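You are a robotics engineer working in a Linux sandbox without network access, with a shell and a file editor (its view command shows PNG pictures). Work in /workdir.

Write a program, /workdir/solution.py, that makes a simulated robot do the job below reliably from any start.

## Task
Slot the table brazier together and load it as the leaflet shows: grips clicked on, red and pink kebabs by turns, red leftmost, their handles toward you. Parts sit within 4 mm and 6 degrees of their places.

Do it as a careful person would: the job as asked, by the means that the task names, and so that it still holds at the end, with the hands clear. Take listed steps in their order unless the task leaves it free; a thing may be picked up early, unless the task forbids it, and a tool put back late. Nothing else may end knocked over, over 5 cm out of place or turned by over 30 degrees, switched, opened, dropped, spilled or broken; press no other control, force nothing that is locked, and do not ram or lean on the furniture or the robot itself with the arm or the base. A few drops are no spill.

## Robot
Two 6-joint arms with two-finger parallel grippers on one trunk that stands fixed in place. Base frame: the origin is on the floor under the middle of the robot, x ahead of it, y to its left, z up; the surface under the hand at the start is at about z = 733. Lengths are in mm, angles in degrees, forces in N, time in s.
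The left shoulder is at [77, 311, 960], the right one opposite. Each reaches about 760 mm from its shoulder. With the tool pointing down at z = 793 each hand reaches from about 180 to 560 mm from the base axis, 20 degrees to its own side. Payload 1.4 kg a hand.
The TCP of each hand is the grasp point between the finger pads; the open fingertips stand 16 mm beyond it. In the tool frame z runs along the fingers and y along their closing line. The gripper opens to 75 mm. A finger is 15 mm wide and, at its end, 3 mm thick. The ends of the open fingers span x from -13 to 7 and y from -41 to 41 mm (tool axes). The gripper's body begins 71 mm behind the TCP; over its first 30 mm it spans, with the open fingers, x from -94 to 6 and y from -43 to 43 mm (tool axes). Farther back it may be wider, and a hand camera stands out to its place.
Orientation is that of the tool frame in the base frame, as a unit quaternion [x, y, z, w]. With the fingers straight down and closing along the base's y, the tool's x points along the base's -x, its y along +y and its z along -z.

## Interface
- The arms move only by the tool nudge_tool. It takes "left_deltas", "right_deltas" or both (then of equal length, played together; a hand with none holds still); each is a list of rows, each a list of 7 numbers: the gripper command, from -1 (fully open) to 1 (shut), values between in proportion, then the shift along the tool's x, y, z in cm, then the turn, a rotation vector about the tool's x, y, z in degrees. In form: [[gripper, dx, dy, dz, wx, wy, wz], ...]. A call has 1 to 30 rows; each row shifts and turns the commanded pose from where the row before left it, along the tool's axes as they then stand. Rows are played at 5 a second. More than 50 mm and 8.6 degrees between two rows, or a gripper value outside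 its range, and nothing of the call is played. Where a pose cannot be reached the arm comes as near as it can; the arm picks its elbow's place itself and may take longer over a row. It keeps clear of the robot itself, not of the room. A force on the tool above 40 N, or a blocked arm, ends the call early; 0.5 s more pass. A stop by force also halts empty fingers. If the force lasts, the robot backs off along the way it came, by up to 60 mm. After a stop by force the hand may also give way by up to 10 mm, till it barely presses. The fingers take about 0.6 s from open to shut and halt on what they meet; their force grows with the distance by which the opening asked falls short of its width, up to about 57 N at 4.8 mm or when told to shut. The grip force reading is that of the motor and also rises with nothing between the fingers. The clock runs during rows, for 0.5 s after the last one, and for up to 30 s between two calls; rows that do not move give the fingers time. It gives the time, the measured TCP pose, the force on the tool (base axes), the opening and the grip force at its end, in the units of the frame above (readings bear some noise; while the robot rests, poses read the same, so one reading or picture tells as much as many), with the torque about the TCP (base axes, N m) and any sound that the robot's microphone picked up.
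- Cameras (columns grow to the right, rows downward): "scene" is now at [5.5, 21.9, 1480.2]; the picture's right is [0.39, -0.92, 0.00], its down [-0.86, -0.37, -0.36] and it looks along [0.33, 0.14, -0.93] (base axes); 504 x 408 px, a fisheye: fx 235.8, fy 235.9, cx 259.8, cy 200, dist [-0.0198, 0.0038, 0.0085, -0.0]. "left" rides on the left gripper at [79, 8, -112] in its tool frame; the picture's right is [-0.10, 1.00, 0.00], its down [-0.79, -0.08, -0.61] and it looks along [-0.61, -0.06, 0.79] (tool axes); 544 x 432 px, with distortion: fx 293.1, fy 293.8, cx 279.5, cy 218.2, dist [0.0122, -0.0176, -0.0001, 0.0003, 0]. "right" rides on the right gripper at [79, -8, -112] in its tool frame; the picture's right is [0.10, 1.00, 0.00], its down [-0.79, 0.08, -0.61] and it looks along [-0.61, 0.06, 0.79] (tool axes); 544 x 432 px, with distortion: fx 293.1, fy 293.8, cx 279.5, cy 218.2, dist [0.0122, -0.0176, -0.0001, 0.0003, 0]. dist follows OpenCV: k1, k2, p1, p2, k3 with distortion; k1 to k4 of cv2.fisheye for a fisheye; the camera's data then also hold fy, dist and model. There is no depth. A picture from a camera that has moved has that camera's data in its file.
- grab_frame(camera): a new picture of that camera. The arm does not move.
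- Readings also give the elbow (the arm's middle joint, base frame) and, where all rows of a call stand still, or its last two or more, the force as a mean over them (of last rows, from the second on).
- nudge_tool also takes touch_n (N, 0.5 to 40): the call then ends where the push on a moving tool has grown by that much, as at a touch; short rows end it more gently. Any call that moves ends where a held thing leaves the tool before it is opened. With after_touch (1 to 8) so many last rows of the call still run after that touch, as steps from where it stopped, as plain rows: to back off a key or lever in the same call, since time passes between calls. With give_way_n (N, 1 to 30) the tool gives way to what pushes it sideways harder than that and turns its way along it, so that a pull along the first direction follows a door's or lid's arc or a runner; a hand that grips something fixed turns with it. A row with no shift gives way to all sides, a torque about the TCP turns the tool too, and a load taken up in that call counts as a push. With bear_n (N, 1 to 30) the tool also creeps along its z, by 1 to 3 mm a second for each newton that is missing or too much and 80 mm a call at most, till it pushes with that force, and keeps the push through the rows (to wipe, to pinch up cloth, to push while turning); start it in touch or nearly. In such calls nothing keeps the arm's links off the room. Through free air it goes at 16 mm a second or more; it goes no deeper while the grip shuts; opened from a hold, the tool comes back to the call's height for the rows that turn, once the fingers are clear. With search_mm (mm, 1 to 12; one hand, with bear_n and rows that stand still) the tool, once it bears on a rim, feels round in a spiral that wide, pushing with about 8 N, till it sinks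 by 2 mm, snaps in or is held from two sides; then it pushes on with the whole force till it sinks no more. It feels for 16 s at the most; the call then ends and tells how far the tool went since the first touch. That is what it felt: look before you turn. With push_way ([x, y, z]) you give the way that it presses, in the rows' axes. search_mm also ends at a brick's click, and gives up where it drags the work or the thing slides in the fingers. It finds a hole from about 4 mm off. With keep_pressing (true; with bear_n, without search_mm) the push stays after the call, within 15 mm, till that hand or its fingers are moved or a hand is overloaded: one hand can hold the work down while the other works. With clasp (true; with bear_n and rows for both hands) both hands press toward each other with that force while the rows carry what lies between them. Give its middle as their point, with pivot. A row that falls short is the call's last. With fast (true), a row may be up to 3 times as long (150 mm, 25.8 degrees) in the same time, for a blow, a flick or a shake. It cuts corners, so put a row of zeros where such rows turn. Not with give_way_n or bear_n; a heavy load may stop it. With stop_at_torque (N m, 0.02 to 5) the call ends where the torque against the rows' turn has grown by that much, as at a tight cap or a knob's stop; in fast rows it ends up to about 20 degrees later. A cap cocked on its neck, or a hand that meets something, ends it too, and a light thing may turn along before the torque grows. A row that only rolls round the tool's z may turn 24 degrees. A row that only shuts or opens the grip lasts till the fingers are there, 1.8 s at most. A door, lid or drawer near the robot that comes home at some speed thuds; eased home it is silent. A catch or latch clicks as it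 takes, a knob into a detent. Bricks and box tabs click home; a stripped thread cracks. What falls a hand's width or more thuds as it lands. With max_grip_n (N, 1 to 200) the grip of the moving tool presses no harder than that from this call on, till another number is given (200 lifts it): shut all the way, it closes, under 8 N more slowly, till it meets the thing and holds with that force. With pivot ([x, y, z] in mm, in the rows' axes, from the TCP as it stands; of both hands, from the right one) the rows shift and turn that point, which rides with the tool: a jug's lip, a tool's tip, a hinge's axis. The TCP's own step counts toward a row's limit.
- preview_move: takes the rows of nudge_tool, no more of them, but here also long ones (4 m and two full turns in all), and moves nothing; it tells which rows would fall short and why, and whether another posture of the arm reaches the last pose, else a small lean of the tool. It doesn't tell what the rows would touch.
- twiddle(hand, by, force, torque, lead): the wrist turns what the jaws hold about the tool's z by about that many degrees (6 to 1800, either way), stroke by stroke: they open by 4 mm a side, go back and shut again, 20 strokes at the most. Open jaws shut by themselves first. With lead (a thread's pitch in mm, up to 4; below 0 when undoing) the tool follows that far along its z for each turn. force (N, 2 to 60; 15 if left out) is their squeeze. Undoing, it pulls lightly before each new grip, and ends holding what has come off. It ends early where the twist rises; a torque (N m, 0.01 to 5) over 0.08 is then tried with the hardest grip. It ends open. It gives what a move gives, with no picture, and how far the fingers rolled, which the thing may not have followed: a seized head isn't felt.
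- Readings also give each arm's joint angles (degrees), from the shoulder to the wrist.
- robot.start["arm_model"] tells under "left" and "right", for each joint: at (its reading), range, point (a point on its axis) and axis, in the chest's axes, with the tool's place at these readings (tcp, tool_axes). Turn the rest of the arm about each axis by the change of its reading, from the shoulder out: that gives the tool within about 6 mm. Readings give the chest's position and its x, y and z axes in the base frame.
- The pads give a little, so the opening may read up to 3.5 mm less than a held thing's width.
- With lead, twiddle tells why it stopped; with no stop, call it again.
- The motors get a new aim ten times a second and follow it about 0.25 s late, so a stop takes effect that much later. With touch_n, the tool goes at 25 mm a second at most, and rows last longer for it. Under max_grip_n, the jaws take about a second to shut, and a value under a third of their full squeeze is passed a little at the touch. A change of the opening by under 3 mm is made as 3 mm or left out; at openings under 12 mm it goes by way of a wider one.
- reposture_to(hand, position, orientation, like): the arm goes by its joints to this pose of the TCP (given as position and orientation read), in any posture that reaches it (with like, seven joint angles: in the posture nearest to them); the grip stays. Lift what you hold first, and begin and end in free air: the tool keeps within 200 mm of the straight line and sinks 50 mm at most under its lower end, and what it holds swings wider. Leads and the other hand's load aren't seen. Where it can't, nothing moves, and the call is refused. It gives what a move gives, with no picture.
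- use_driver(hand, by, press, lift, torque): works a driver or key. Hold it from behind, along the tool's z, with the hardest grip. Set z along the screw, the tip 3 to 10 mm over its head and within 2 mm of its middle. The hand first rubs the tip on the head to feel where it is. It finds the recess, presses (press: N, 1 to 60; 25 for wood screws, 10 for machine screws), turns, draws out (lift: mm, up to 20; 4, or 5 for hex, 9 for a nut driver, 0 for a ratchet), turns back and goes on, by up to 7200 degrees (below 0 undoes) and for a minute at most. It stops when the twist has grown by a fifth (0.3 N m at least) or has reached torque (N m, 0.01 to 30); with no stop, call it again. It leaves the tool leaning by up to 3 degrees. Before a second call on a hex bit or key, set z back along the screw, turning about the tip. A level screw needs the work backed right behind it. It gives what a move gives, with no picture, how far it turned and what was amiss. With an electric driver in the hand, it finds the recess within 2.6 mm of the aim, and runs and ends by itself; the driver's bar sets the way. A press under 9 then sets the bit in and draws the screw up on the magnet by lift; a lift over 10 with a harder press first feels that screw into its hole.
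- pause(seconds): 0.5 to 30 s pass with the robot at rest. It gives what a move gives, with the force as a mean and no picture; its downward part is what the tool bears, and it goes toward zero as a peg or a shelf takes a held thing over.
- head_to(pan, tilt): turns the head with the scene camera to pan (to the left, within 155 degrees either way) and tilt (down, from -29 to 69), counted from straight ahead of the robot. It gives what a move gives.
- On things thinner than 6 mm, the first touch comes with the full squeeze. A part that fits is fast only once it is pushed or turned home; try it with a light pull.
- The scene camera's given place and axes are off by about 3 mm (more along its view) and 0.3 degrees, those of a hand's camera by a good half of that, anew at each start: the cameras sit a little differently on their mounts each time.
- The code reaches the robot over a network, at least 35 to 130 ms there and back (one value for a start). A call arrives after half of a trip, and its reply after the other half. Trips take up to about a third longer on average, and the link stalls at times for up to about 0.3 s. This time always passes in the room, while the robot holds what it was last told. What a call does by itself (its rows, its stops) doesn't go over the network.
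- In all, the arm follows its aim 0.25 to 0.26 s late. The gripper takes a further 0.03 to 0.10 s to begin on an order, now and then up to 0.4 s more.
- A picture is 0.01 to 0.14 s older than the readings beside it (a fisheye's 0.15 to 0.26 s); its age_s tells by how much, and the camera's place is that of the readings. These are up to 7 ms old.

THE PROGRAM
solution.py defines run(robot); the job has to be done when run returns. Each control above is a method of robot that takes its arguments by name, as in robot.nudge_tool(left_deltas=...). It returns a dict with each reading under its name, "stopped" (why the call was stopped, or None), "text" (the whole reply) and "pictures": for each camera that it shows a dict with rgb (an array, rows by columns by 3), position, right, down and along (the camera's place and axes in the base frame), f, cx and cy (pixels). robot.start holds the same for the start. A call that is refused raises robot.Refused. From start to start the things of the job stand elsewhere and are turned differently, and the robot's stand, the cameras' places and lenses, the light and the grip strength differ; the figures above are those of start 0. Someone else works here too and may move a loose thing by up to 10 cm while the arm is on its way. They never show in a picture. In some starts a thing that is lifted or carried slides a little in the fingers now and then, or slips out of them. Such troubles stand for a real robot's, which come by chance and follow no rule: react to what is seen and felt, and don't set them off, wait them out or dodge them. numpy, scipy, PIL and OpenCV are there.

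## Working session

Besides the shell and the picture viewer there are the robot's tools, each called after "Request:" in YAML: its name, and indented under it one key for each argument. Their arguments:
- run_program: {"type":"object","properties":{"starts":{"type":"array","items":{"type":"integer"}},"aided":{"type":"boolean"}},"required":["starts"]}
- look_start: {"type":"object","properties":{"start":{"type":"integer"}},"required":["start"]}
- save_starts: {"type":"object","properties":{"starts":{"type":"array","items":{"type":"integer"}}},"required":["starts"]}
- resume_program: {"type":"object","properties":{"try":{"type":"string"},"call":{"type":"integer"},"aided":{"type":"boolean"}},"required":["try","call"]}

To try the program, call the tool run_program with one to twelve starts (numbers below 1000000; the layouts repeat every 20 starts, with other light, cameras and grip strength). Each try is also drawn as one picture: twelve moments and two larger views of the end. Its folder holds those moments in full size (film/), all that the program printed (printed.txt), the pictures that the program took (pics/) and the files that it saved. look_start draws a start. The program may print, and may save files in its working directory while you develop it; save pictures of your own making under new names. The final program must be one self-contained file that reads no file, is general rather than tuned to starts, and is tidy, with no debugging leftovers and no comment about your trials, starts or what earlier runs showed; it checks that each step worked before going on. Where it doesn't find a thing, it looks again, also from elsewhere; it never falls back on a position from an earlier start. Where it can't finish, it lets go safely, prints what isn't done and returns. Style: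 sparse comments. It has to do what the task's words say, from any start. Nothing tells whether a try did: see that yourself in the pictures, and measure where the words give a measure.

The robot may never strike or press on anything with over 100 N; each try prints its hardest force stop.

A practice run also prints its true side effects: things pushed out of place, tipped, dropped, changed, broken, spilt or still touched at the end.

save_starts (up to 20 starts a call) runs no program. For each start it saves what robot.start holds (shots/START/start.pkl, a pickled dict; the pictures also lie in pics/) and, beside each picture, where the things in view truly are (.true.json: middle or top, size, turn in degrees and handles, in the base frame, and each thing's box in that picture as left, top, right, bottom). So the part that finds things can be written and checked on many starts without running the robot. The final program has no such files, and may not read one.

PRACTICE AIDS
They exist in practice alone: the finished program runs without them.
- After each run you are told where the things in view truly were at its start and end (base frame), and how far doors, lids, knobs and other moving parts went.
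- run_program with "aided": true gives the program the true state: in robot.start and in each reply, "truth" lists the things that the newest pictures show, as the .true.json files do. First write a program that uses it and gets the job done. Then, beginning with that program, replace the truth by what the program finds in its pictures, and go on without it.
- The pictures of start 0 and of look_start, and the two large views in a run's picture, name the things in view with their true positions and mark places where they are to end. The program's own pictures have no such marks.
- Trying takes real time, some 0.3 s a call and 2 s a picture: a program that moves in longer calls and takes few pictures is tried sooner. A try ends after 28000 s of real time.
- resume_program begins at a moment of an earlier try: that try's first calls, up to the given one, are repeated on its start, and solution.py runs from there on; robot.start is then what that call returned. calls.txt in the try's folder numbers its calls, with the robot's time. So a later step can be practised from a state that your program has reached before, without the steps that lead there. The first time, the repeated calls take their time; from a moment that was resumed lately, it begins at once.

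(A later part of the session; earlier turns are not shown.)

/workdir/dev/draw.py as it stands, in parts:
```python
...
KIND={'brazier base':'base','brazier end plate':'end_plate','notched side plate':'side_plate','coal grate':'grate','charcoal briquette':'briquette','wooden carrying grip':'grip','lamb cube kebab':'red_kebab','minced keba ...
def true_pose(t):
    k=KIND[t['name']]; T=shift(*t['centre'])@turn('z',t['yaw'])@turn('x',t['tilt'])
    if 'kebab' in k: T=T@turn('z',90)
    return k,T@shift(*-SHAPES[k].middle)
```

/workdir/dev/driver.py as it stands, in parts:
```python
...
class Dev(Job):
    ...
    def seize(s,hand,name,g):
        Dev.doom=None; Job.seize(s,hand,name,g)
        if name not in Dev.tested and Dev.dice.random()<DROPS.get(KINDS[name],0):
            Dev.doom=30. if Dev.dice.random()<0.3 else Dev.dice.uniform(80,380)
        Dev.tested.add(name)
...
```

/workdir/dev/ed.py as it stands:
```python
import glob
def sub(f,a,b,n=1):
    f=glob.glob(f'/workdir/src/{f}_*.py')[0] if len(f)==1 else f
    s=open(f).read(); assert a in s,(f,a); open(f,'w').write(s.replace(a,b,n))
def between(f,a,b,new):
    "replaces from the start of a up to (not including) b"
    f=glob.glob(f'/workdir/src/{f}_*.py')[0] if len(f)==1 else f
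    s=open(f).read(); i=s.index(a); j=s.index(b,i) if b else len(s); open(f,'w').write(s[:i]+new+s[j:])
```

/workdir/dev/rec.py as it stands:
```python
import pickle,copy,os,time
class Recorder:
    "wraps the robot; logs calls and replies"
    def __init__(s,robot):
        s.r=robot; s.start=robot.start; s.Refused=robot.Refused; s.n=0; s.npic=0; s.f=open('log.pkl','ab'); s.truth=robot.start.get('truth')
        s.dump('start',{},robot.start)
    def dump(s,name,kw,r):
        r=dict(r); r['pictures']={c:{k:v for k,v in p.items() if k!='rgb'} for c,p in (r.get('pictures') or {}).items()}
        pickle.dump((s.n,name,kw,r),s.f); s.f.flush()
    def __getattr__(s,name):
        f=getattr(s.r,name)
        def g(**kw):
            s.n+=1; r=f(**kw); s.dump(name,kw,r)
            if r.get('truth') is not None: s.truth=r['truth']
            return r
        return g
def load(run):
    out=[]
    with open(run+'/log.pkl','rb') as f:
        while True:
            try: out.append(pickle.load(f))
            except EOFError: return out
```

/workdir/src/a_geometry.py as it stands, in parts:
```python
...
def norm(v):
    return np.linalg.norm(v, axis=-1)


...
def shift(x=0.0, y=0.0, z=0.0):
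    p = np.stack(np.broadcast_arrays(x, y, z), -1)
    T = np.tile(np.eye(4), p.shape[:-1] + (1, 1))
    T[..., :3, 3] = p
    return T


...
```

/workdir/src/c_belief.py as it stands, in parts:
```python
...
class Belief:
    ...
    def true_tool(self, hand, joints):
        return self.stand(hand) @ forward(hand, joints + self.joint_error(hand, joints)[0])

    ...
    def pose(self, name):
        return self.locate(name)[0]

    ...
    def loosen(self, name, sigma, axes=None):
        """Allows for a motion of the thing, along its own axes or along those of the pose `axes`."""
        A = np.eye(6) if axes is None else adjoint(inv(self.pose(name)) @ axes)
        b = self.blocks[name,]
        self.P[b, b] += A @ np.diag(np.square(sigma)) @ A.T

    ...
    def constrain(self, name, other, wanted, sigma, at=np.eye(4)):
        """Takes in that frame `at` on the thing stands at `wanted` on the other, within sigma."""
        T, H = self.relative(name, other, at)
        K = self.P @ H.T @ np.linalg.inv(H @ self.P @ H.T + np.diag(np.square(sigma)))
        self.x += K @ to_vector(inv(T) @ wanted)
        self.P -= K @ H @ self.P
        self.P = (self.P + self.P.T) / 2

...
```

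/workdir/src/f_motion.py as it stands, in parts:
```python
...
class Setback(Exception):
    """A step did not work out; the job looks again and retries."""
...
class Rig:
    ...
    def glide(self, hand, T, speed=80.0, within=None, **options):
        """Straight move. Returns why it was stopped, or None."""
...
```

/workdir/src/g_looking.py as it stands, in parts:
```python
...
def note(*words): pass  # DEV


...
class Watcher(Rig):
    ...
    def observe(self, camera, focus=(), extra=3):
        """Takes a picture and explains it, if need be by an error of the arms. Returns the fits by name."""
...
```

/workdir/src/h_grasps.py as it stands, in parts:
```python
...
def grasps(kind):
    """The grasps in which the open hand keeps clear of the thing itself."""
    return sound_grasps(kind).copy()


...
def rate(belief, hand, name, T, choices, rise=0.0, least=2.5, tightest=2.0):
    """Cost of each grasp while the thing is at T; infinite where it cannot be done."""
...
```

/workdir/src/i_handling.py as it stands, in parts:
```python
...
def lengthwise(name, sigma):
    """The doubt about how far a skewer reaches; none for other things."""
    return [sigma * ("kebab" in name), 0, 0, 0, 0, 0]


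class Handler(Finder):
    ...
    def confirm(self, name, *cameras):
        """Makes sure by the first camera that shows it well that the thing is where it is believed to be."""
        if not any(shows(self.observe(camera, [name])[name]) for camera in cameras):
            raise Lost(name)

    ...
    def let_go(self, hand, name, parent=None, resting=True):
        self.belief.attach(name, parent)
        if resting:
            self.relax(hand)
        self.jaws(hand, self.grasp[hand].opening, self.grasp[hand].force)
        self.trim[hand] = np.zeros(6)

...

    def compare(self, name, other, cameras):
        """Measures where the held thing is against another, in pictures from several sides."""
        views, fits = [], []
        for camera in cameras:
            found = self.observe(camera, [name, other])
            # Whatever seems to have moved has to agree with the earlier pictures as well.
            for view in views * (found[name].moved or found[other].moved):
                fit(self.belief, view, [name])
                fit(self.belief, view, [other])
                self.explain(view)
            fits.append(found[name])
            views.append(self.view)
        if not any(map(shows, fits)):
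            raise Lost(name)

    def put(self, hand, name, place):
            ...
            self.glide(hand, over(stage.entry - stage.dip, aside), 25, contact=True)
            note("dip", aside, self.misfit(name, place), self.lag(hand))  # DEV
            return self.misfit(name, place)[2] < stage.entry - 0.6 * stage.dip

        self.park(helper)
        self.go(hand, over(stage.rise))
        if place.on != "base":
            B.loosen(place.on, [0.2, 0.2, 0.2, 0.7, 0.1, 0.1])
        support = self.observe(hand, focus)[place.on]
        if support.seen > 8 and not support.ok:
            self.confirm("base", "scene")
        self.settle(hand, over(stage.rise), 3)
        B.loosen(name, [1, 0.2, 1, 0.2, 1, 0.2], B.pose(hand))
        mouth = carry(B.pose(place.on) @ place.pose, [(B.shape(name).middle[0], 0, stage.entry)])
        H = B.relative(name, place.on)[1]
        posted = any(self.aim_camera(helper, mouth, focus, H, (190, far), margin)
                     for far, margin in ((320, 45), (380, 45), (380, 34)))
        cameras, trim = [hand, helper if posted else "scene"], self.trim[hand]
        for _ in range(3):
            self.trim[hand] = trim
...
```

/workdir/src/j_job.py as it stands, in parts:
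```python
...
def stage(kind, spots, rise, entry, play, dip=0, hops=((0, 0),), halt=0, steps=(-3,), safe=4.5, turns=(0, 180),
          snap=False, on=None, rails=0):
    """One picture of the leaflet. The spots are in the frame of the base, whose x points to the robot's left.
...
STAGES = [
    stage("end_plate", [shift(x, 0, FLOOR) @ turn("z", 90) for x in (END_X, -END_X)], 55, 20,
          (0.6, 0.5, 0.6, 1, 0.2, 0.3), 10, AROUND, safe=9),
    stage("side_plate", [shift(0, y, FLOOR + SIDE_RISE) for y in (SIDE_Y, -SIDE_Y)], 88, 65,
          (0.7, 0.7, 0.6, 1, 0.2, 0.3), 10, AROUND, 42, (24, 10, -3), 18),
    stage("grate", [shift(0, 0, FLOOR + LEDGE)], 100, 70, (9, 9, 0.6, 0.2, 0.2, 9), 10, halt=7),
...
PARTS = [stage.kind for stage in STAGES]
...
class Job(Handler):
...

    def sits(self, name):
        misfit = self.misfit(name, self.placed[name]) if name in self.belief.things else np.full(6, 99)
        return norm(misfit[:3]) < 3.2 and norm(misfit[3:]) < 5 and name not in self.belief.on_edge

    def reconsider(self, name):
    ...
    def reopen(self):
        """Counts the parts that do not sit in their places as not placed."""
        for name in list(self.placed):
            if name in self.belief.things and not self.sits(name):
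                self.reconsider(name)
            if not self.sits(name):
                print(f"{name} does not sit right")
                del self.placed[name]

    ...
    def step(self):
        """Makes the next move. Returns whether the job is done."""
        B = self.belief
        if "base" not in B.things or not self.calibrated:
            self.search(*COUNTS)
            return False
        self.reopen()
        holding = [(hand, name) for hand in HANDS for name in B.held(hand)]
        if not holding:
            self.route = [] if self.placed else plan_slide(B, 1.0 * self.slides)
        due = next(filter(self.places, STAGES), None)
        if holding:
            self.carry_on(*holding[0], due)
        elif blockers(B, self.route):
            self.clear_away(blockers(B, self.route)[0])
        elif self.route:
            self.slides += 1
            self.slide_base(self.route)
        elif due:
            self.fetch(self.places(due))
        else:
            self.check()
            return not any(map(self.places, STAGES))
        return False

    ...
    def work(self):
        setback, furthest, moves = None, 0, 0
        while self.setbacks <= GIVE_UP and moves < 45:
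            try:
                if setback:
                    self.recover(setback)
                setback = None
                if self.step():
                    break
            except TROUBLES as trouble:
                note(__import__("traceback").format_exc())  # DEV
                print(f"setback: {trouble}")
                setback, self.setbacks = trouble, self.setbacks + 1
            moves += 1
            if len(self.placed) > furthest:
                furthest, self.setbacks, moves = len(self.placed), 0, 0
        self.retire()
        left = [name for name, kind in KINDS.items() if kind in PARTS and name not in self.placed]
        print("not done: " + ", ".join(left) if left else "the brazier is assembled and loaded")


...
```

```bash
cd /workdir/dev; cat measure.py; head -30 t94.py; cat ../src/g_looking.py
```

```text
import sys, numpy as np
# rows: base, end, side, end, side, grate, briq, briq, red, pink, red, pink, red, pink, grip, grip
KINDS="base end side end side grate briq briq red pink red pink red pink grip grip".split()
def check(label, text):
    v=np.array(text.replace(';',' ').split(),float).reshape(16,4)
    b=v[0]; yaw=((b[3]+90)%180)  # turn of the long axis away from +y
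    yaw=yaw-180 if yaw>90 else yaw
    # refine the turn from the two end plates
    e=v[1,:2]-v[3,:2]; e=e*np.sign(e[1]); L=e/np.linalg.norm(e); F=np.array([L[1],-L[0]])
    places=dict(end=[(0,122,803.3),(0,-122,803.3)],side=[(65,0,808.3),(-65,0,808.3)],grate=[(0,0,791)],briq=[(0,68,795),(0,-68,795)],
      red=[(-35,y,839) for y in (95,19,-57)],pink=[(-35,y,839) for y in (57,-19,-95)],grip=[(0,122,863),(0,-122,863)])
    worst=(0,'');wa=0; used=set()
    for k,r in zip(KINDS[1:],v[1:]):
        p=np.array([(r[:2]-b[:2])@F,(r[:2]-b[:2])@L,r[2]])
        d=[np.linalg.norm(p-q) for q in places[k]]; i=int(np.argmin(d)); assert (k,i) not in used; used.add((k,i))
        worst=max(worst,(d[i],k))
        ref={'end':90,'grip':90}.get(k,0)
        a=abs((r[3]-b[3]-ref+90)%180-90); wa=max(wa,a)
        if k in('red','pink'): assert abs(r[3]+90)<30
    print(label,'worst %.1f mm (%s), %.0f deg'%(*worst,wa))
if __name__=='__main__':
  for line in sys.stdin:
    if line.strip():
        a,t=line.split(':'); check(a,t)
import sys; sys.path[:0]=['/workdir/src','/workdir/dev']
from j_job import *
from draw import *
import pickle,json,hook,g_looking,os
np.set_printoptions(precision=1,suppress=True,linewidth=170)
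ims=[]
for run,n in (('053_start65',185),('059_start225',188),('053_start76',105),('055_start216',117),('064_start237',622)):
    f=f'/workdir/runs/{run}/obs/{n}.pk'
    if not os.path.exists(f): print('no',f); continue
    c,p,b0,B1,txt=pickle.load(open(f,'rb')); v=View(c,p); print(run,txt)
    for size in (0,.25,1,2,3):
        J=Job.__new__(Job); J.belief=B=hook.up(pickle.loads(b0)); J.grasp={h:SimpleNamespace(style='flat') for h in HANDS}
        if size: B.doubt_arm(c,size)
        focus=B.held(c)+['base']
        r,a=J.explain(v,focus)
        print('  ',size,round(a,2),{hook.short(k):(round(f.seen),round(100*f.quality),round(float(f.step),1)) for k,f in r.items()},B.value(c,'quirk'),centre(B,focus[0]),B.joints[c] if not size else '')
        if size in(0,1) and len(ims)<4: ims.append(overlay(B,v,scale=1.3,gamma=.55))
sheet(ims,2,'/workdir/v/o.png')
from f_motion import *  # DEV
def note(*words): pass  # DEV


# ---------------------------------------------------------------- looking

LANDMARKS = ("base", "grate", "briquette", "end_plate", "side_plate", "grip", "tray", "red_kebab", "pink_kebab")


def centre(belief, name):
    return carry(belief.pose(name), [belief.shape(name).middle])[0]


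def viewpoints(belief, hand, targets, distances, rng, count=500):
    """Random tool poses from which the hand's camera sees one of the points past the fingers."""
    targets = np.atleast_2d(targets)
    targets = targets[rng.integers(len(targets), size=count)]
    way = targets - shoulder(hand)
    joints = np.zeros((count, 6))
    joints[:, 0] = np.arctan2(way[:, 1], way[:, 0]) / DEG
    joints[:, 3:] = rng.uniform((25, -45, -105), (105, 45, 105), (count, 3))
    tools = forward(hand, joints)
    rays = unit(np.c_[rng.uniform(-0.38, -0.1, count), rng.uniform(-0.2, 0.2, count), np.ones(count)])
    seen = CAMERA_PLACE[hand] + rays * rng.uniform(*distances, (count, 1))
    tools[:, :3, 3] = targets - np.einsum("nij,nj->ni", tools[:, :3, :3], seen)
    joints, spare = belief.solve(hand, tools)
    return joints[spare > 6]


def doubt_after(belief, view, names, H, root):
    """Log volume of the uncertainty of H x that a picture of these things would leave."""
    information = np.eye(root.shape[1])
    E = visible_edges(belief, view, names)
    if E is not None:
        J = np.einsum("nk,nkr->nr", E.across, linearise(belief, view, E, root)[1])
        information += (J.T * E.count * np.where(norm(E.contrast) > 0, 0.5, 0.15) / E.sigma ** 2) @ J
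    A = H @ root
    return np.linalg.slogdet(A @ np.linalg.solve(information, A.T) + 0.04 * np.eye(len(H)))[1] / 2


class Watcher(Rig):
    """Keeps the belief true to the pictures."""

    def __init__(self, robot):
        super().__init__(robot)
        self.rng, self.calibrated = np.random.default_rng(0), set()

    def slack(self, name):
        """How a thing may have moved unnoticed, and about which pose."""
        seated = self.belief.things[name].parent
        return ([2, 2, 3, 2, 2, 2] if seated else [6, 6, 0.3, 0.3, 0.3, 4]), shift(*centre(self.belief, name))

    def explain(self, view, focus=(), extra=3):
        """Fits the things in focus and a few others. Returns the fits by name, and how well they agree."""
        B, names = self.belief, self.belief.named(*LANDMARKS)
        E = visible_edges(B, view, names)
        weight = np.zeros(len(names)) if E is None else np.bincount(
            E.owner, E.count * np.where(norm(E.contrast) > 0, 1, 0.3), len(names))
        others = [names[k] for k in np.argsort(-weight) if weight[k] > 6 and names[k] not in focus]
        anchors = [name for name in others if B.things[name].parent not in HANDS]
        if anchors and B.spread(view.key, anchors[0])[3:].max() > 1.0:
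            fit(B, view, anchors[:6])
        fits = {name: track(B, view, name) for name in others[:extra]}
        fits.update({name: track(B, view, name, self.slack(name)) for name in focus})
        telling = [(f.quality, f.seen) for name, f in fits.items() if B.things[name].parent != view.camera]
        quality, seen = np.array(telling + [(0.75, 5)]).T
        return fits, quality @ seen / seen.sum()

    def observe(self, camera, focus=(), extra=3):
        """Takes a picture and explains it, if need be by an error of the arms. Returns the fits by name."""
        self.view = self.picture(camera)
        B, view = self.belief, self.view
        if camera in HANDS and not B.held(camera) and B.spread(view.key, camera)[1] > 0.12:
            fit(B, view, [camera])
        before = copy.deepcopy(B)
        fits, agreement = self.explain(view, focus, extra)
        arms = {camera, *(B.things[name].parent for name in focus)} & self.calibrated
        for size in (0.25, 1.0) * bool(arms):
            if agreement < 0.72:
                best = copy.deepcopy(vars(B))
                vars(B).update(copy.deepcopy(vars(before)))
                for hand in arms:
                    B.doubt_arm(hand, size)
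                refits, better = self.explain(view, focus, extra)
                note("doubt", arms, round(agreement, 2), round(better, 2), better > max(agreement + 0.08, 0.7) or better > max(agreement + 0.15, 0.6), size, *[B.value(h, "quirk") for h in arms])  # DEV
                if better > max(agreement + 0.08, 0.7) or better > max(agreement + 0.15, 0.6):
                    fits, agreement = refits, better
                    for found in fits.values():
                        found.moved = True
                else:
                    vars(B).update(best)
        return fits

    def aim_camera(self, hand, targets, names, H, distances=(230, 330), margin=35.0, tries=14):
        """Takes the hand to where a picture of the named things tells most about H x."""
        B = self.belief
        joints = viewpoints(B, hand, targets, distances, self.rng)[:90]
        if len(joints):
            joints = joints[clearance(B, hand, B.true_tool(hand, joints), reach=margin + 5) >= margin][:tries]
        variance, axes = np.linalg.eigh(B.P)
        root, here, costs = axes * np.sqrt(np.maximum(variance, 0)), B.joints[hand], []
        for candidate in joints:
            B.joints[hand] = candidate
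            costs.append(doubt_after(B, self.lens[hand], names, H, root) + 0.25 * effort(hand, here, candidate))
        B.joints[hand] = here
        for k in np.argsort(costs)[:3]:
            if plan_path(B, hand, joints[k], 0.75 * margin) is not None:
                self.travel(hand, joints[k], 0.75 * margin)
                return True
        return False

    def calibrate(self, hand, views=6):
        """Learns how the arm's readings err, from views of the things on its side of the table."""
        B = self.belief
        names = B.named(*LANDMARKS)
        targets = [centre(B, n) for n in names if (centre(B, n)[1] - 30) * SIDE[hand] > -120]
        H = np.vstack([np.eye(len(B.x))[B.blocks[hand, part]] / np.c_[ARM_ERRORS[part]] * 6
                       for part in ("zero", "sag", "stand")])
        for k in range(views):
            wary = B.spread(hand)[3:].max() > 1.0
            if self.aim_camera(hand, targets, names, H, (330, 400) if wary else (230, 340), 80 if wary else 45):
                self.observe(hand, extra=6)
        self.park(hand)


COUNTS = dict(leaflet=1, tray=1, base=1, grate=1, rack=1, side_plate=2, red_kebab=3, pink_kebab=3, briquette=2, grip=2,
              end_plate=2)
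KINDS = {kind + (str(k + 1) if count > 1 else ""): kind for kind, count in COUNTS.items() for k in range(count)}
TALLEST = TABLE + 132


class Finder(Watcher):
    """Finds the things that the belief lacks."""

    def __init__(self, robot):
        super().__init__(robot)
        self.inspected, self.origin, self.fallen = set(), {}, {}

    def missing(self, *kinds):
        return [name for name, kind in KINDS.items() if kind in kinds and name not in self.belief.things]

    def forget(self, name):
        self.belief.things.pop(name, None)
        self.belief.on_edge.discard(name)
        self.inspected.discard(name)

    def give_up_on(self, name):
        """Keeps only a note of where the thing was last."""
        self.fallen[name] = self.belief.pose(name)
        self.forget(name)

    def overview(self, pan):
        self.take(self.robot.head_to(pan=pan, tilt=58))
        B = self.belief
        self.view = self.picture("scene")
        for name in B.named("base", "tray"):
            track(B, self.view, name, ([45, 45, 0.3, 0.2, 0.2, 10], shift(*centre(B, name))))
        shot, spots = Snapshot(B, self.view), table_spots(150, TABLE)
        if not B.things:
            B.front = np.percentile(spots[shot.lookup(shot.like, spots, channel=WOOD) > 0.6, 0], 1) - 8
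        for name in B.named("grate", "briquette", "grip", "red_kebab", "pink_kebab", "end_plate"):
            if B.things[name].parent is None and is_gone(B, shot, name):
                self.forget(name)
        note("fills", *FILLS); FILLS.clear()  # DEV
        return shot

    def glance(self, points, shots, distances, steep=0.8):
        """Adds a picture of the points by a free hand, from a side that the earlier ones were not taken from."""
        B, options, target = self.belief, [], points.mean(0)
        seen = unit(np.array([B.mounts["scene"][:3, 3]] + [shot.pose[:3, 3] for shot in shots]) - target)
        for hand in [hand for hand in HANDS if not B.held(hand) and target[1] * SIDE[hand] > -150]:
            lens, joints = self.lens[hand], viewpoints(B, hand, target, distances, self.rng, 800)[:200]
            if len(joints):
                tools = B.true_tool(hand, joints)
                cameras = tools @ B.mounts[hand]
                uv = lens.project(carry(inv(cameras), points))
                shown = (lens.inside(uv, 15) > sample(silhouette(B, lens, B.pose(lens.key), [hand], 8), uv)).mean(1)
                ways = unit(cameras[:, :3, 3] - target)
                novelty = np.minimum(np.arccos((ways @ seen.T).max(1)) / DEG, 25)
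                costs = 2 * effort(hand, B.joints[hand], joints) - novelty - 80 * shown - target[1] * SIDE[hand] / 10
                costs += 12 * np.maximum(steep - ways[:, 2], 0) / (1 - steep)
                clear = clearance(B, hand, tools, ignore=[OTHER[hand]]) > 30
                options += [(cost, hand, j) for cost, j in zip(costs[clear], joints[clear])]
        for _, hand, joints in sorted(options, key=lambda option: option[0])[:5]:
            if not B.held(OTHER[hand]):
                self.park(OTHER[hand])
            if plan_path(B, hand, joints) is not None:
                self.travel(hand, joints)
                self.observe(hand, extra=4)
                shots.append(Snapshot(B, self.view))
                return True
        return False

    def spot_all(self, shot):
        for name, kind in KINDS.items():
            if name not in self.belief.things and kind != "end_plate":
                spot(self.belief, shot, name, "racked_sides" if kind == "rack" else kind, self.rng)

    def find_end_plates(self, overview):
        """These may stand, lie or lean, also on one another; it takes several views to tell."""
        B, names, shots = self.belief, self.missing("end_plate"), []
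        spots = table_spots(B.front + 20, TABLE + 40)
        dark = overview.lookup(cv2.erode(overview.evidence(B), square(3)), spots, channel=DARK) > 0.5
        if dark.sum() < 15:
            dark = norm(spots - centre(B, "rack") - (130, 0, 0)) < 120
        for views in (4, 3):
            for name in names:
                self.forget(name)
            for _ in range(views):
                self.glance(self.rng.choice(spots[dark], 60), shots, (300, 420))
            agreement = place_end_plates(B, shots or [overview], names, self.rng)
            note("end plates", agreement); TRIALS.clear()  # DEV
            if min(agreement.values()) > 0.42:
                break
        self.inspected |= {name for name in names if agreement[name] > 0.33}

    def inspect(self, name):
        """Settles from near whether a grip stands or lies, and which side its pocket is on."""
        B, shots = self.belief, []
        for _ in range(3):
            if not self.glance(carry(B.pose(name), B.shape(name).corners), shots, (190, 250)):
                break
            if len(shots) > 1 and settle_grip(B, shots, name):
                note("pocket", name, GRIPS)  # DEV
                return self.inspected.add(name)
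            note("unsure", name, GRIPS)  # DEV
        raise Lost(name)

    @contextlib.contextmanager
    def keeping_high(self):
        """Parks the hands, and from then on keeps them above whatever may stand on the table unseen."""
        B = self.belief
        try:
            B.floor = TABLE if B.things else TALLEST
            for hand in HANDS:
                self.park(hand)
            B.floor = TALLEST
            yield
        finally:
            B.floor = TABLE

    def find_fallen(self, name):
        """Looks from above around where a thing was last, and where the head's camera has since taken it to be.
        It may have landed on anything, in any pose."""
        B, kind = self.belief, KINDS[name]
        guesses = [self.fallen[name]] + [B.pose(name)] if name in B.things else [self.fallen[name]]
        last, guess = (carry(T, [SHAPES[kind].middle])[0] for T in (guesses[0], guesses[-1]))
        likely, shots = guesses[1:], []
        if name in self.origin and norm((self.origin[name] - guesses[0])[:2, 3]) < 100:
            likely.append(self.origin[name])
        with self.keeping_high():
            self.shut_free_hands()
            for near, views in ((guess if norm(guess - last) < 400 else last, 3), (last, 2)):
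                self.forget(name)
                for _ in range(views):
                    points = np.c_[circle(SHAPES[kind].radius / 2 + 60, 12, *near[:2]), [TABLE + 40] * 12]
                    self.glance(points, shots, (280, 380), 0.93)
                agreement = place_leaning(B, shots, name, kind, self.rng, near, likely) if shots else 0
                note("fallen", name, near, len(shots), *[f"{to_vector(T).round()} {a:.2f}" for T, a in TRIALS]); TRIALS.clear()  # DEV
                if agreement > 0.66 - 0.03 * len(shots):
                    if kind in ON_EDGE:
                        settle_blade(B, shots, name, 0)
                    note("on edge", B.on_edge)  # DEV
                    return self.inspected.update([name] * (kind == "end_plate"))
        self.forget(name)

    def search(self, *kinds):
        """Looks over the table by the head's camera, and for missing things of these kinds also by the hands'."""
        B, plain = self.belief, set(kinds) - {"end_plate"}
        with self.keeping_high():
            for pan in (0, 25, -25):
                if pan == 0 or self.missing(*plain):
                    shots = [self.overview(pan)]
                    self.spot_all(shots[0])
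            if "tray" in B.things and "rack" in B.things:
                B.fence = np.array([min(B.pose("tray")[1, 3] - 380, -600), B.pose("rack")[1, 3] + 450])
            for hand in sorted(set(HANDS) - self.calibrated, reverse=True):
                self.calibrate(hand)
                self.calibrated.add(hand)
            if self.missing(*kinds):
                self.shut_free_hands()
            for y, x in zip(*grid((330, 0, -330), (320, 600))):
                if self.missing(*plain) and self.glance(np.c_[circle(120, 12, x, y), [TABLE] * 12], shots, (360, 440)):
                    self.spot_all(shots.pop())
            if self.missing(*set(kinds) - plain):
                self.find_end_plates(shots[0])

    def shut_free_hands(self):
        for hand in HANDS:
            if not self.belief.held(hand):
                self.jaws(hand, 4)
```

```bash
cd /workdir/dev; grep -n -A14 "def true_pose" draw.py; cat > t98.py <<'EOF'
import sys,glob,re,numpy as np,os
sys.path[:0]=['/workdir/src']
from rec import load
from draw import *
np.set_printoptions(precision=1,suppress=True,linewidth=170)
rows=[]
for run in sorted(glob.glob('/workdir/runs/'+sys.argv[1]+'*')):
    if not os.path.exists(run+'/log.pkl'): continue
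    L={n:r for n,name,kw,r in load(run)}
    num=lambda l:[float(x) for x in re.findall(r'-?\d+\.\d*',l)]
    for l in open(run+'/dev.log'):
        w=l.split()
        m=re.match(r'  \[(\d+)',l)
        if m: n=int(m[1])
        if not w: continue
        if w[0]=='put': name=w[1]; slot=w[4][0]
        if w[0]=='blind': bl=num(l)
        if w[0]=='mouth': mo=num(l)
        if w[0]=='down': do=num(l)
        if w[0]=='placed' and 'kebab' in name:
            tr=L[n].get('truth') or []
            P=[true_pose(t) for t in tr if t['name'] in KIND]
            b=[T for k,T in P if k=='base']; s=[t['centre'] for t in tr if KIND.get(t['name'])=='side_plate']
            if len(s)<2 or not b: continue
            s=np.array(s,float); F=(s[0]-s[1])[:2]; F*=np.sign(F[0])/np.linalg.norm(F); Lf=np.array([-F[1],F[0]]); c=s.mean(0)[:2]
            y={'r':(95,19,-57),'p':(57,-19,-95)}[name[0]][int(slot)]
            ks=[np.array(t['centre'][:2])-c for t in tr if 'kebab' in KIND.get(t['name'],'')]
            k=min(ks,key=lambda k:abs(k@Lf-y))
            rows.append((name[0]+slot,os.path.basename(run),bl[0],mo[0],mo[6],do[0],num(l)[0],round(k@F+35,1)))
for r in sorted(rows): print(*r)
EOF
python3 t98.py 078
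```

```text
31:def true_pose(t):
32-    k=KIND[t['name']]; T=shift(*t['centre'])@turn('z',t['yaw'])@turn('x',t['tilt'])
33-    if 'kebab' in k: T=T@turn('z',90)
34-    return k,T@shift(*-SHAPES[k].middle)
p0 078_start401 0.3 0.1 0.4 0.1 -0.2 0.5
p0 078_start402 -0.8 -1.0 1.1 1.1 0.1 0.6
p0 078_start405 0.5 -1.7 0.2 0.9 1.5 1.4
p0 078_start410 0.1 -1.8 1.1 0.3 0.9 2.4
p0 078_start412 -0.6 -0.9 0.5 0.3 -0.9 -1.7
p0 078_start413 -0.1 -0.9 0.4 -0.4 -0.1 0.1
p0 078_start414 0.9 0.6 0.4 0.7 0.8 1.2
p0 078_start415 -0.4 -1.0 0.5 -0.1 0.6 0.3
p0 078_start416 -0.1 -1.3 0.5 1.1 1.5 1.6
p0 078_start418 0.4 -0.7 0.5 1.1 0.7 0.8
p0 078_start419 0.8 0.3 0.4 0.6 1.5 1.8
p1 078_start401 -0.7 -2.2 0.3 0.9 0.8 0.5
p1 078_start402 -1.0 -1.5 0.5 -0.6 1.0 1.1
p1 078_start405 -1.1 -0.7 0.5 -0.4 -0.1 -1.2
p1 078_start410 -0.2 0.2 0.3 -0.2 -0.7 0.7
p1 078_start412 -0.9 -0.9 0.6 -0.2 -1.9 -2.6
p1 078_start413 0.8 -1.5 0.4 0.4 0.6 0.9
p1 078_start414 -1.5 -2.0 0.8 0.3 0.1 -0.1
p1 078_start415 0.6 -1.9 1.4 -0.9 0.7 1.0
p1 078_start416 -0.5 -2.9 0.4 0.3 1.8 1.3
p1 078_start418 -0.7 -2.4 0.4 0.8 1.5 1.8
p1 078_start419 -0.7 -1.3 0.4 -1.4 -1.1 -1.5
p2 078_start401 0.3 -3.6 1.9 1.9 4.2 3.5
p2 078_start402 1.2 -0.6 0.7 1.2 1.2 0.7
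p2 078_start405 -0.4 -1.1 0.4 1.6 2.3 0.2
p2 078_start410 -0.2 -2.5 0.5 -0.3 0.1 1.1
p2 078_start412 0.1 -1.8 0.5 0.7 1.1 -0.3
p2 078_start413 -0.2 -0.8 0.3 0.8 0.8 1.7
p2 078_start414 0.4 -2.0 0.6 1.0 1.2 0.6
p2 078_start415 1.2 6.5 0.4 2.9 1.8 2.7
p2 078_start416 -0.7 -1.2 0.4 1.3 1.9 0.8
p2 078_start418 -0.6 -0.4 0.5 1.1 0.8 0.9
p2 078_start419 -0.1 -1.2 0.5 0.1 1.1 0.8
r0 078_start401 0.4 -1.0 0.6 0.9 0.9 1.5
r0 078_start402 -1.0 -0.4 0.4 0.8 0.9 1.3
r0 078_start405 1.2 1.4 0.3 -0.1 0.7 0.2
r0 078_start410 -1.7 -1.2 0.4 0.6 0.7 1.8
r0 078_start412 0.0 0.2 0.3 0.5 0.6 -0.4
r0 078_start413 -0.5 -0.4 0.4 2.1 1.9 2.3
r0 078_start414 1.1 1.6 0.4 0.8 1.3 0.9
r0 078_start415 -1.2 0.2 0.5 1.8 2.2 2.3
r0 078_start416 -1.0 -1.1 0.3 0.9 -0.4 0.3
r0 078_start416 0.7 -1.8 0.4 3.1 3.3 4.4
r0 078_start418 0.4 1.2 0.3 0.8 -0.7 -0.4
r0 078_start419 0.4 0.0 0.4 0.9 0.2 0.9
r1 078_start401 1.0 1.0 0.4 1.3 0.8 1.5
r1 078_start402 0.2 1.2 0.3 -0.1 0.5 0.9
r1 078_start405 -0.1 -0.6 0.4 -0.1 0.2 -0.4
r1 078_start410 -0.4 0.4 0.3 -0.6 -0.8 0.1
r1 078_start412 -0.2 0.4 0.4 1.0 1.2 0.0
r1 078_start413 1.2 1.4 0.4 -1.1 0.0 0.1
r1 078_start414 0.2 0.5 0.4 -0.9 0.6 0.6
r1 078_start415 -1.0 0.6 0.3 -0.4 -0.9 -0.8
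r1 078_start416 -0.3 0.2 0.3 0.9 -0.1 -0.4
r1 078_start418 -0.1 -0.2 0.4 1.2 2.9 0.7
r1 078_start419 0.6 0.2 0.4 0.8 0.3 0.1
r2 078_start401 1.8 2.7 0.8 2.9 1.9 1.5
r2 078_start402 -1.2 -1.3 0.3 0.6 0.6 0.4
r2 078_start405 0.3 -0.5 0.4 1.4 0.9 -0.0
r2 078_start410 0.2 0.5 0.3 0.9 0.4 1.5
r2 078_start412 0.3 0.8 0.3 0.4 1.3 0.1
r2 078_start413 0.6 -1.4 0.4 0.9 1.0 1.8
r2 078_start414 -0.5 -1.0 0.3 -0.1 0.3 0.3
r2 078_start415 1.0 0.9 0.3 -0.5 -0.7 -1.0
r2 078_start416 -0.8 -1.2 0.3 -0.2 0.2 -0.7
r2 078_start418 -0.6 -0.1 0.4 0.3 -0.8 -1.2
r2 078_start419 0.6 0.6 0.4 -0.0 -1.4 -1.8
```

```bash
cd /workdir/dev; cp -r ../src ../bak/src_ctx23_start; python3 - <<'EOF'
from ed import *
sub('i','''                self.observe(hand, focus)
            _, beside, short''','''                self.observe(hand, focus)
            if "kebab" in name:
                self.slide_along(hand, name, place, 1.5)
            _, beside, short''')
sub('i','''    def compare(self, name, other, cameras):''','''    def slide_along(self, hand, name, place, within):
        """Shifts the held skewer in its notches till it reaches as far as it should."""
        B = self.belief
        for _ in range(3):
            excess = self.misfit(name, place)[0]
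            note("along", self.misfit(name, place))  # DEV
            if abs(excess) > within:
                back = shift(*-0.8 * excess * B.pose(name)[:3, 0])
                self.glide(hand, back @ B.true_tool(hand, self.aim[hand]), 30, contact=True)

    def compare(self, name, other, cameras):''')
sub('j','''    def sits(self, name):
        misfit = self.misfit(name, self.placed[name]) if name in self.belief.things else np.full(6, 99)
        return norm(misfit[:3]) < 3.2 and norm(misfit[3:]) < 5 and name not in self.belief.on_edge
''','''    def straighten(self, name):
        """Takes a skewer that reaches too far or not far enough by its handle, and sets that right."""
        B, place, choices = self.belief, self.placed[name], grasps("handle")
        costs = np.array([rate(B, hand, name, B.pose(name), choices) for hand in HANDS]) + choices.cost
        if not np.isfinite(costs.min()):
            raise Setback(f"no hold on {name}")
        k, best = np.unravel_index(costs.argmin(), costs.shape)
        hand = HANDS[k]
        self.seize(hand, name, choices[best])
        try:
            self.slide_along(hand, name, place, 0.8)
        finally:
            self.let_go(hand, name, "base")
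            B.loosen(name, [1.5] * 6)
            B.constrain(name, place.on, place.pose, place.stage.play)
        self.glide(hand, shift(z=45) @ B.pose(hand))
        self.confirm(name, hand, "scene")
        note("straightened", self.misfit(name, place))  # DEV

    def sits(self, name, overhang=0):
        misfit = self.misfit(name, self.placed[name]) if name in self.belief.things else np.full(6, 99)
        misfit = np.maximum(np.abs(misfit) - lengthwise(name, overhang), 0)
        return norm(misfit[:3]) < 3 and norm(misfit[3:]) < 5 and name not in self.belief.on_edge
''')
sub('j','''            if not self.sits(name):
                print(''','''            if not self.sits(name, 18):
                print(''')
sub('j','''        due = next(filter(self.places, STAGES), None)
''','''        due, astray = next(filter(self.places, STAGES), None), [name for name in self.placed if not self.sits(name)]
''')
sub('j','''        elif due:
            self.fetch''','''        elif astray:
            self.straighten(astray[0])
        elif due:
            self.fetch''')
sub('j','''            return not any(map(self.places, STAGES))''','''            return all(map(self.sits, self.placed)) and not any(map(self.places, STAGES))''')
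sub('j','''kind in PARTS and name not in self.placed]''','''kind in PARTS and not (name in self.placed and self.sits(name))]''')
EOF
grep -n "left = " ../src/j_job.py | awk '{print length($0)}'; cat ../src/c_belief.py
```

```text
124
from b_shapes import *  # DEV


# ---------------------------------------------------------------- belief

CAMERA_PLACE = {"left": (79, 7.7, -112), "right": (79, -7.7, -112)}
ARM_ERRORS = dict(zero=[0.7, 0.7, 0.7, 2.4, 2.4, 3.6], sag=[0.04, 0.08, 0.3, 0.6], stand=[15, 15, 12, 0.5, 1.1, 0.01],
                  play=[0.08, 0.08, 0.08, 0.1, 0.1, 0.1], mount=[1.2, 1.2, 1.9, 0.2, 0.2, 0.2], quirk=[0.01] * 6)
QUIRK_SIZE, QUIRK_WIDTH = np.array([0.9, 0.5, 0.5, 0.6, 0.6, 0.5]), np.array([22, 22, 22, 60, 60, 60])
SAG = np.array([0.05, 0.03, 0.55, 0.8])
MASS = dict(end_plate=(0.45, (0, 0, 47)), side_plate=(0.45, (0, 0, 37)), grate=(0.45, (0, 0, 3)),
            briquette=(0.07, (0, 0, 0)), red_kebab=(0.08, (-10, 0, 0)), pink_kebab=(0.08, (-10, 0, 0)))


class Belief:
    """Extended Kalman filter over the errors of arms and cameras and the poses of all things."""

    def __init__(self):
        self.x, self.P, self.blocks = np.zeros(0), np.zeros((0, 0)), {}
        self.things, self.joints, self.opening, self.mounts, self.on_edge = {}, {}, {}, {}, set()
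        self.pressing, self.quirky = dict.fromkeys(HANDS, 0.0), dict.fromkeys(HANDS, np.zeros(6))
        self.fence, self.floor, self.front = np.array([-600.0, 800.0]), TABLE, 180.0
        for hand in HANDS:
            for part, sigma in ARM_ERRORS.items():
                self.renew((hand, part), sigma)
            usual = shift(400, 250 * SIDE[hand], 850) @ DOWN
            self.joints[hand] = backward(hand, usual)[0]
            self.constrain(hand, None, usual, [6, 6, 6, 99, 99, 99])
        self.renew(("scene", "mount"), [3, 3, 5, 0.35, 0.35, 0.35])

    def renew(self, key, sigma):
        if key not in self.blocks:
            self.blocks[key] = slice(len(self.x), len(self.x) + len(sigma))
            self.x, self.P = np.pad(self.x, (0, len(sigma))), np.pad(self.P, (0, len(sigma)))
        b = self.blocks[key]
        self.x[b] = self.P[b] = self.P[:, b] = 0
        self.P[b, b] = np.diag(np.square(sigma))

    def value(self, *key):
        return self.x[self.blocks[key]]

    def fade(self, key, keep, sigma):
        b = self.blocks[key]
        self.x[b] *= keep
        self.P[b] *= keep[:, None]
        self.P[:, b] *= keep
        self.P[b, b] += np.diag(np.square(sigma))

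    def read(self, hand, tool, opening):
        joints = backward(hand, tool)[0]
        moved = np.abs(joints - self.joints[hand])
        keep = np.exp(-moved / 20 - moved.sum() / 200)
        self.fade((hand, "play"), keep, np.sqrt(1 - keep ** 2) * ARM_ERRORS["play"])
        self.joints[hand], self.opening[hand] = joints, opening

    def quirk_share(self, hand, joints):
        return np.exp(-norm((joints - self.quirky[hand]) / QUIRK_WIDTH) ** 2)[..., None]

    def doubt_arm(self, hand, size):
        """Allows for an error of the arm that holds only near its present posture."""
        self.fade((hand, "quirk"), self.quirk_share(hand, self.joints[hand]), size * QUIRK_SIZE)
        self.quirky[hand] = self.joints[hand]

    def held(self, hand):
        return [name for name, thing in self.things.items() if thing.parent == hand]

    def torques(self, hand, joints, links=True):
        """Torque on the joints from pressing down, from what the hand holds and perhaps from the arm itself, N m."""
        frames = chain(hand, joints)
        origin = [f[..., :3, 3] for f in frames]
        masses = [(1, 1.0, (origin[1] + origin[2]) / 2), (2, 1.2, (origin[2] + origin[3]) / 2),
                  (3, 0.6, origin[4]), (5, 0.7, carry(frames[6], [(-38, 0, -95)])[..., 0, :])] * links
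        masses.append((5, -self.pressing[hand] / 9.81, carry(frames[6], [(0, 0, 10)])[..., 0, :]))
        for name in self.held(hand):
            thing = self.things[name]
            mass, point = MASS.get(thing.kind, (0, (0, 0, 0)))
            masses.append((5, mass, carry(frames[6] @ thing.local, [point])[..., 0, :]))
        out = np.zeros_like(joints)
        for k in range(1, 6):
            axis = frames[k][..., :3, "xyz".index(LINKS[k][0])]
            for link, mass, p in masses:
                if link >= k:
                    lever = p - origin[k]
                    out[..., k] += 0.00981 * mass * (lever[..., 0] * axis[..., 1] - lever[..., 1] * axis[..., 0])
        return out

    def joint_error(self, hand, joints):
        torque = self.torques(hand, joints)[..., 1:5]
        error = self.quirk_share(hand, joints) * self.value(hand, "quirk")
        error += self.value(hand, "zero") + self.value(hand, "play")
        error[..., 1:5] += torque * (SAG + self.value(hand, "sag"))
        return error, torque

    def stand(self, hand):
        return shift(*shoulder(hand)) @ from_vector(self.value(hand, "stand")) @ shift(*-shoulder(hand))

    def true_tool(self, hand, joints):
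        return self.stand(hand) @ forward(hand, joints + self.joint_error(hand, joints)[0])

    def solve(self, hand, T):
        """Motor angles that put the tool truly at T, and the degrees to spare."""
        true, stretch = backward(hand, inv(self.stand(hand)) @ T)
        joints = true - self.joint_error(hand, true)[0]
        joints = true - self.joint_error(hand, joints)[0]
        limit = np.minimum(joints - LIMITS[0], LIMITS[1] - joints).min(-1)
        return joints, np.minimum(limit, stretch / 2)

    def locate(self, name):
        """Pose of a hand, camera or thing, and how it moves with the state."""
        G = np.zeros((6, len(self.x)))
        if name is None:
            return np.eye(4), G
        if name in HANDS:
            error, torque = self.joint_error(name, self.joints[name])
            frames = self.stand(name) @ np.array(chain(name, self.joints[name] + error))
            twists = np.column_stack([adjoint(f)[:, 3 + "xyz".index(link[0])] for f, link in zip(frames, LINKS)])
            G[:, self.blocks[name, "zero"]] = G[:, self.blocks[name, "play"]] = twists
            G[:, self.blocks[name, "quirk"]] = twists * self.quirk_share(name, self.joints[name])
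            G[:, self.blocks[name, "sag"]] = twists[:, 1:5] * torque
            G[:, self.blocks[name, "stand"]] = adjoint(shift(*frames[0][:3, 3]))
            return frames[6], G
        if name in self.things:
            parent, local, key = self.things[name].parent, self.things[name].local, (name,)
        else:
            parent, local, key = name[0] if name[0] in HANDS else None, self.mounts[name[0]], name
        T, G = self.locate(parent)
        T = T @ local
        G[:, self.blocks[key]] += adjoint(T @ shift(*self.value(*key)[:3]))
        return T @ from_vector(self.value(*key)), G

    def pose(self, name):
        return self.locate(name)[0]

    def shape(self, name):
        if name in HANDS:
            return hand_shape(name, round(4 * self.opening[name]) / 4)
        return (ON_EDGE if name in self.on_edge else SHAPES)[self.things[name].kind]

    def named(self, *kinds):
        return [name for name, thing in self.things.items() if thing.kind in kinds]

    def put(self, name, kind, T, sigma, parent=None):
        """Starts a thing afresh at T (given in the parent's frame), with deviations along its own axes."""
        self.things[name] = SimpleNamespace(kind=kind, parent=parent, local=np.array(T))
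        self.renew((name,), sigma)

    def attach(self, name, parent):
        (T, G), (F, H), b = self.locate(name), self.locate(parent), self.blocks[name,]
        A = np.eye(len(self.x))
        A[b] = adjoint(inv(T)) @ (G - H)
        self.P = A @ self.P @ A.T
        self.x[b] = 0
        self.things[name].parent, self.things[name].local = parent, inv(F) @ T

    def loosen(self, name, sigma, axes=None):
        """Allows for a motion of the thing, along its own axes or along those of the pose `axes`."""
        A = np.eye(6) if axes is None else adjoint(inv(self.pose(name)) @ axes)
        b = self.blocks[name,]
        self.P[b, b] += A @ np.diag(np.square(sigma)) @ A.T

    def relative(self, name, other, at=np.eye(4)):
        """Pose of `name` seen from `other`, and its Jacobian along the axes of `at` on `name`."""
        (T, G), (F, H) = self.locate(name), self.locate(other)
        return inv(F) @ T @ at, adjoint(inv(T @ at)) @ (G - H)

    def spread(self, name, other=None, at=np.eye(4)):
        H = self.relative(name, other, at)[1]
        return np.sqrt(np.maximum(np.diag(H @ self.P @ H.T), 0))

    def constrain(self, name, other, wanted, sigma, at=np.eye(4)):
        """Takes in that frame `at` on the thing stands at `wanted` on the other, within sigma."""
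        T, H = self.relative(name, other, at)
        K = self.P @ H.T @ np.linalg.inv(H @ self.P @ H.T + np.diag(np.square(sigma)))
        self.x += K @ to_vector(inv(T) @ wanted)
        self.P -= K @ H @ self.P
        self.P = (self.P + self.P.T) / 2

    def solids(self, names, near=None, reach=0.0):
        """Face planes of the named things' solids, perhaps only of things near some points."""
        parts = []
        for name in names:
            T, s = self.pose(name), self.shape(name)
            if near is None or norm(near - carry(T, [s.middle])).min() < s.radius + reach:
                parts.append((s.planes @ inv(T), s.counts, s.colours, np.full(len(s.counts), name)))
        if not parts:
            return None
        planes, counts, colours, owners = (np.concatenate(column) for column in zip(*parts))
        return SimpleNamespace(planes=planes, starts=np.cumsum(counts) - counts, counts=counts, colours=colours,
                               owners=owners)
```

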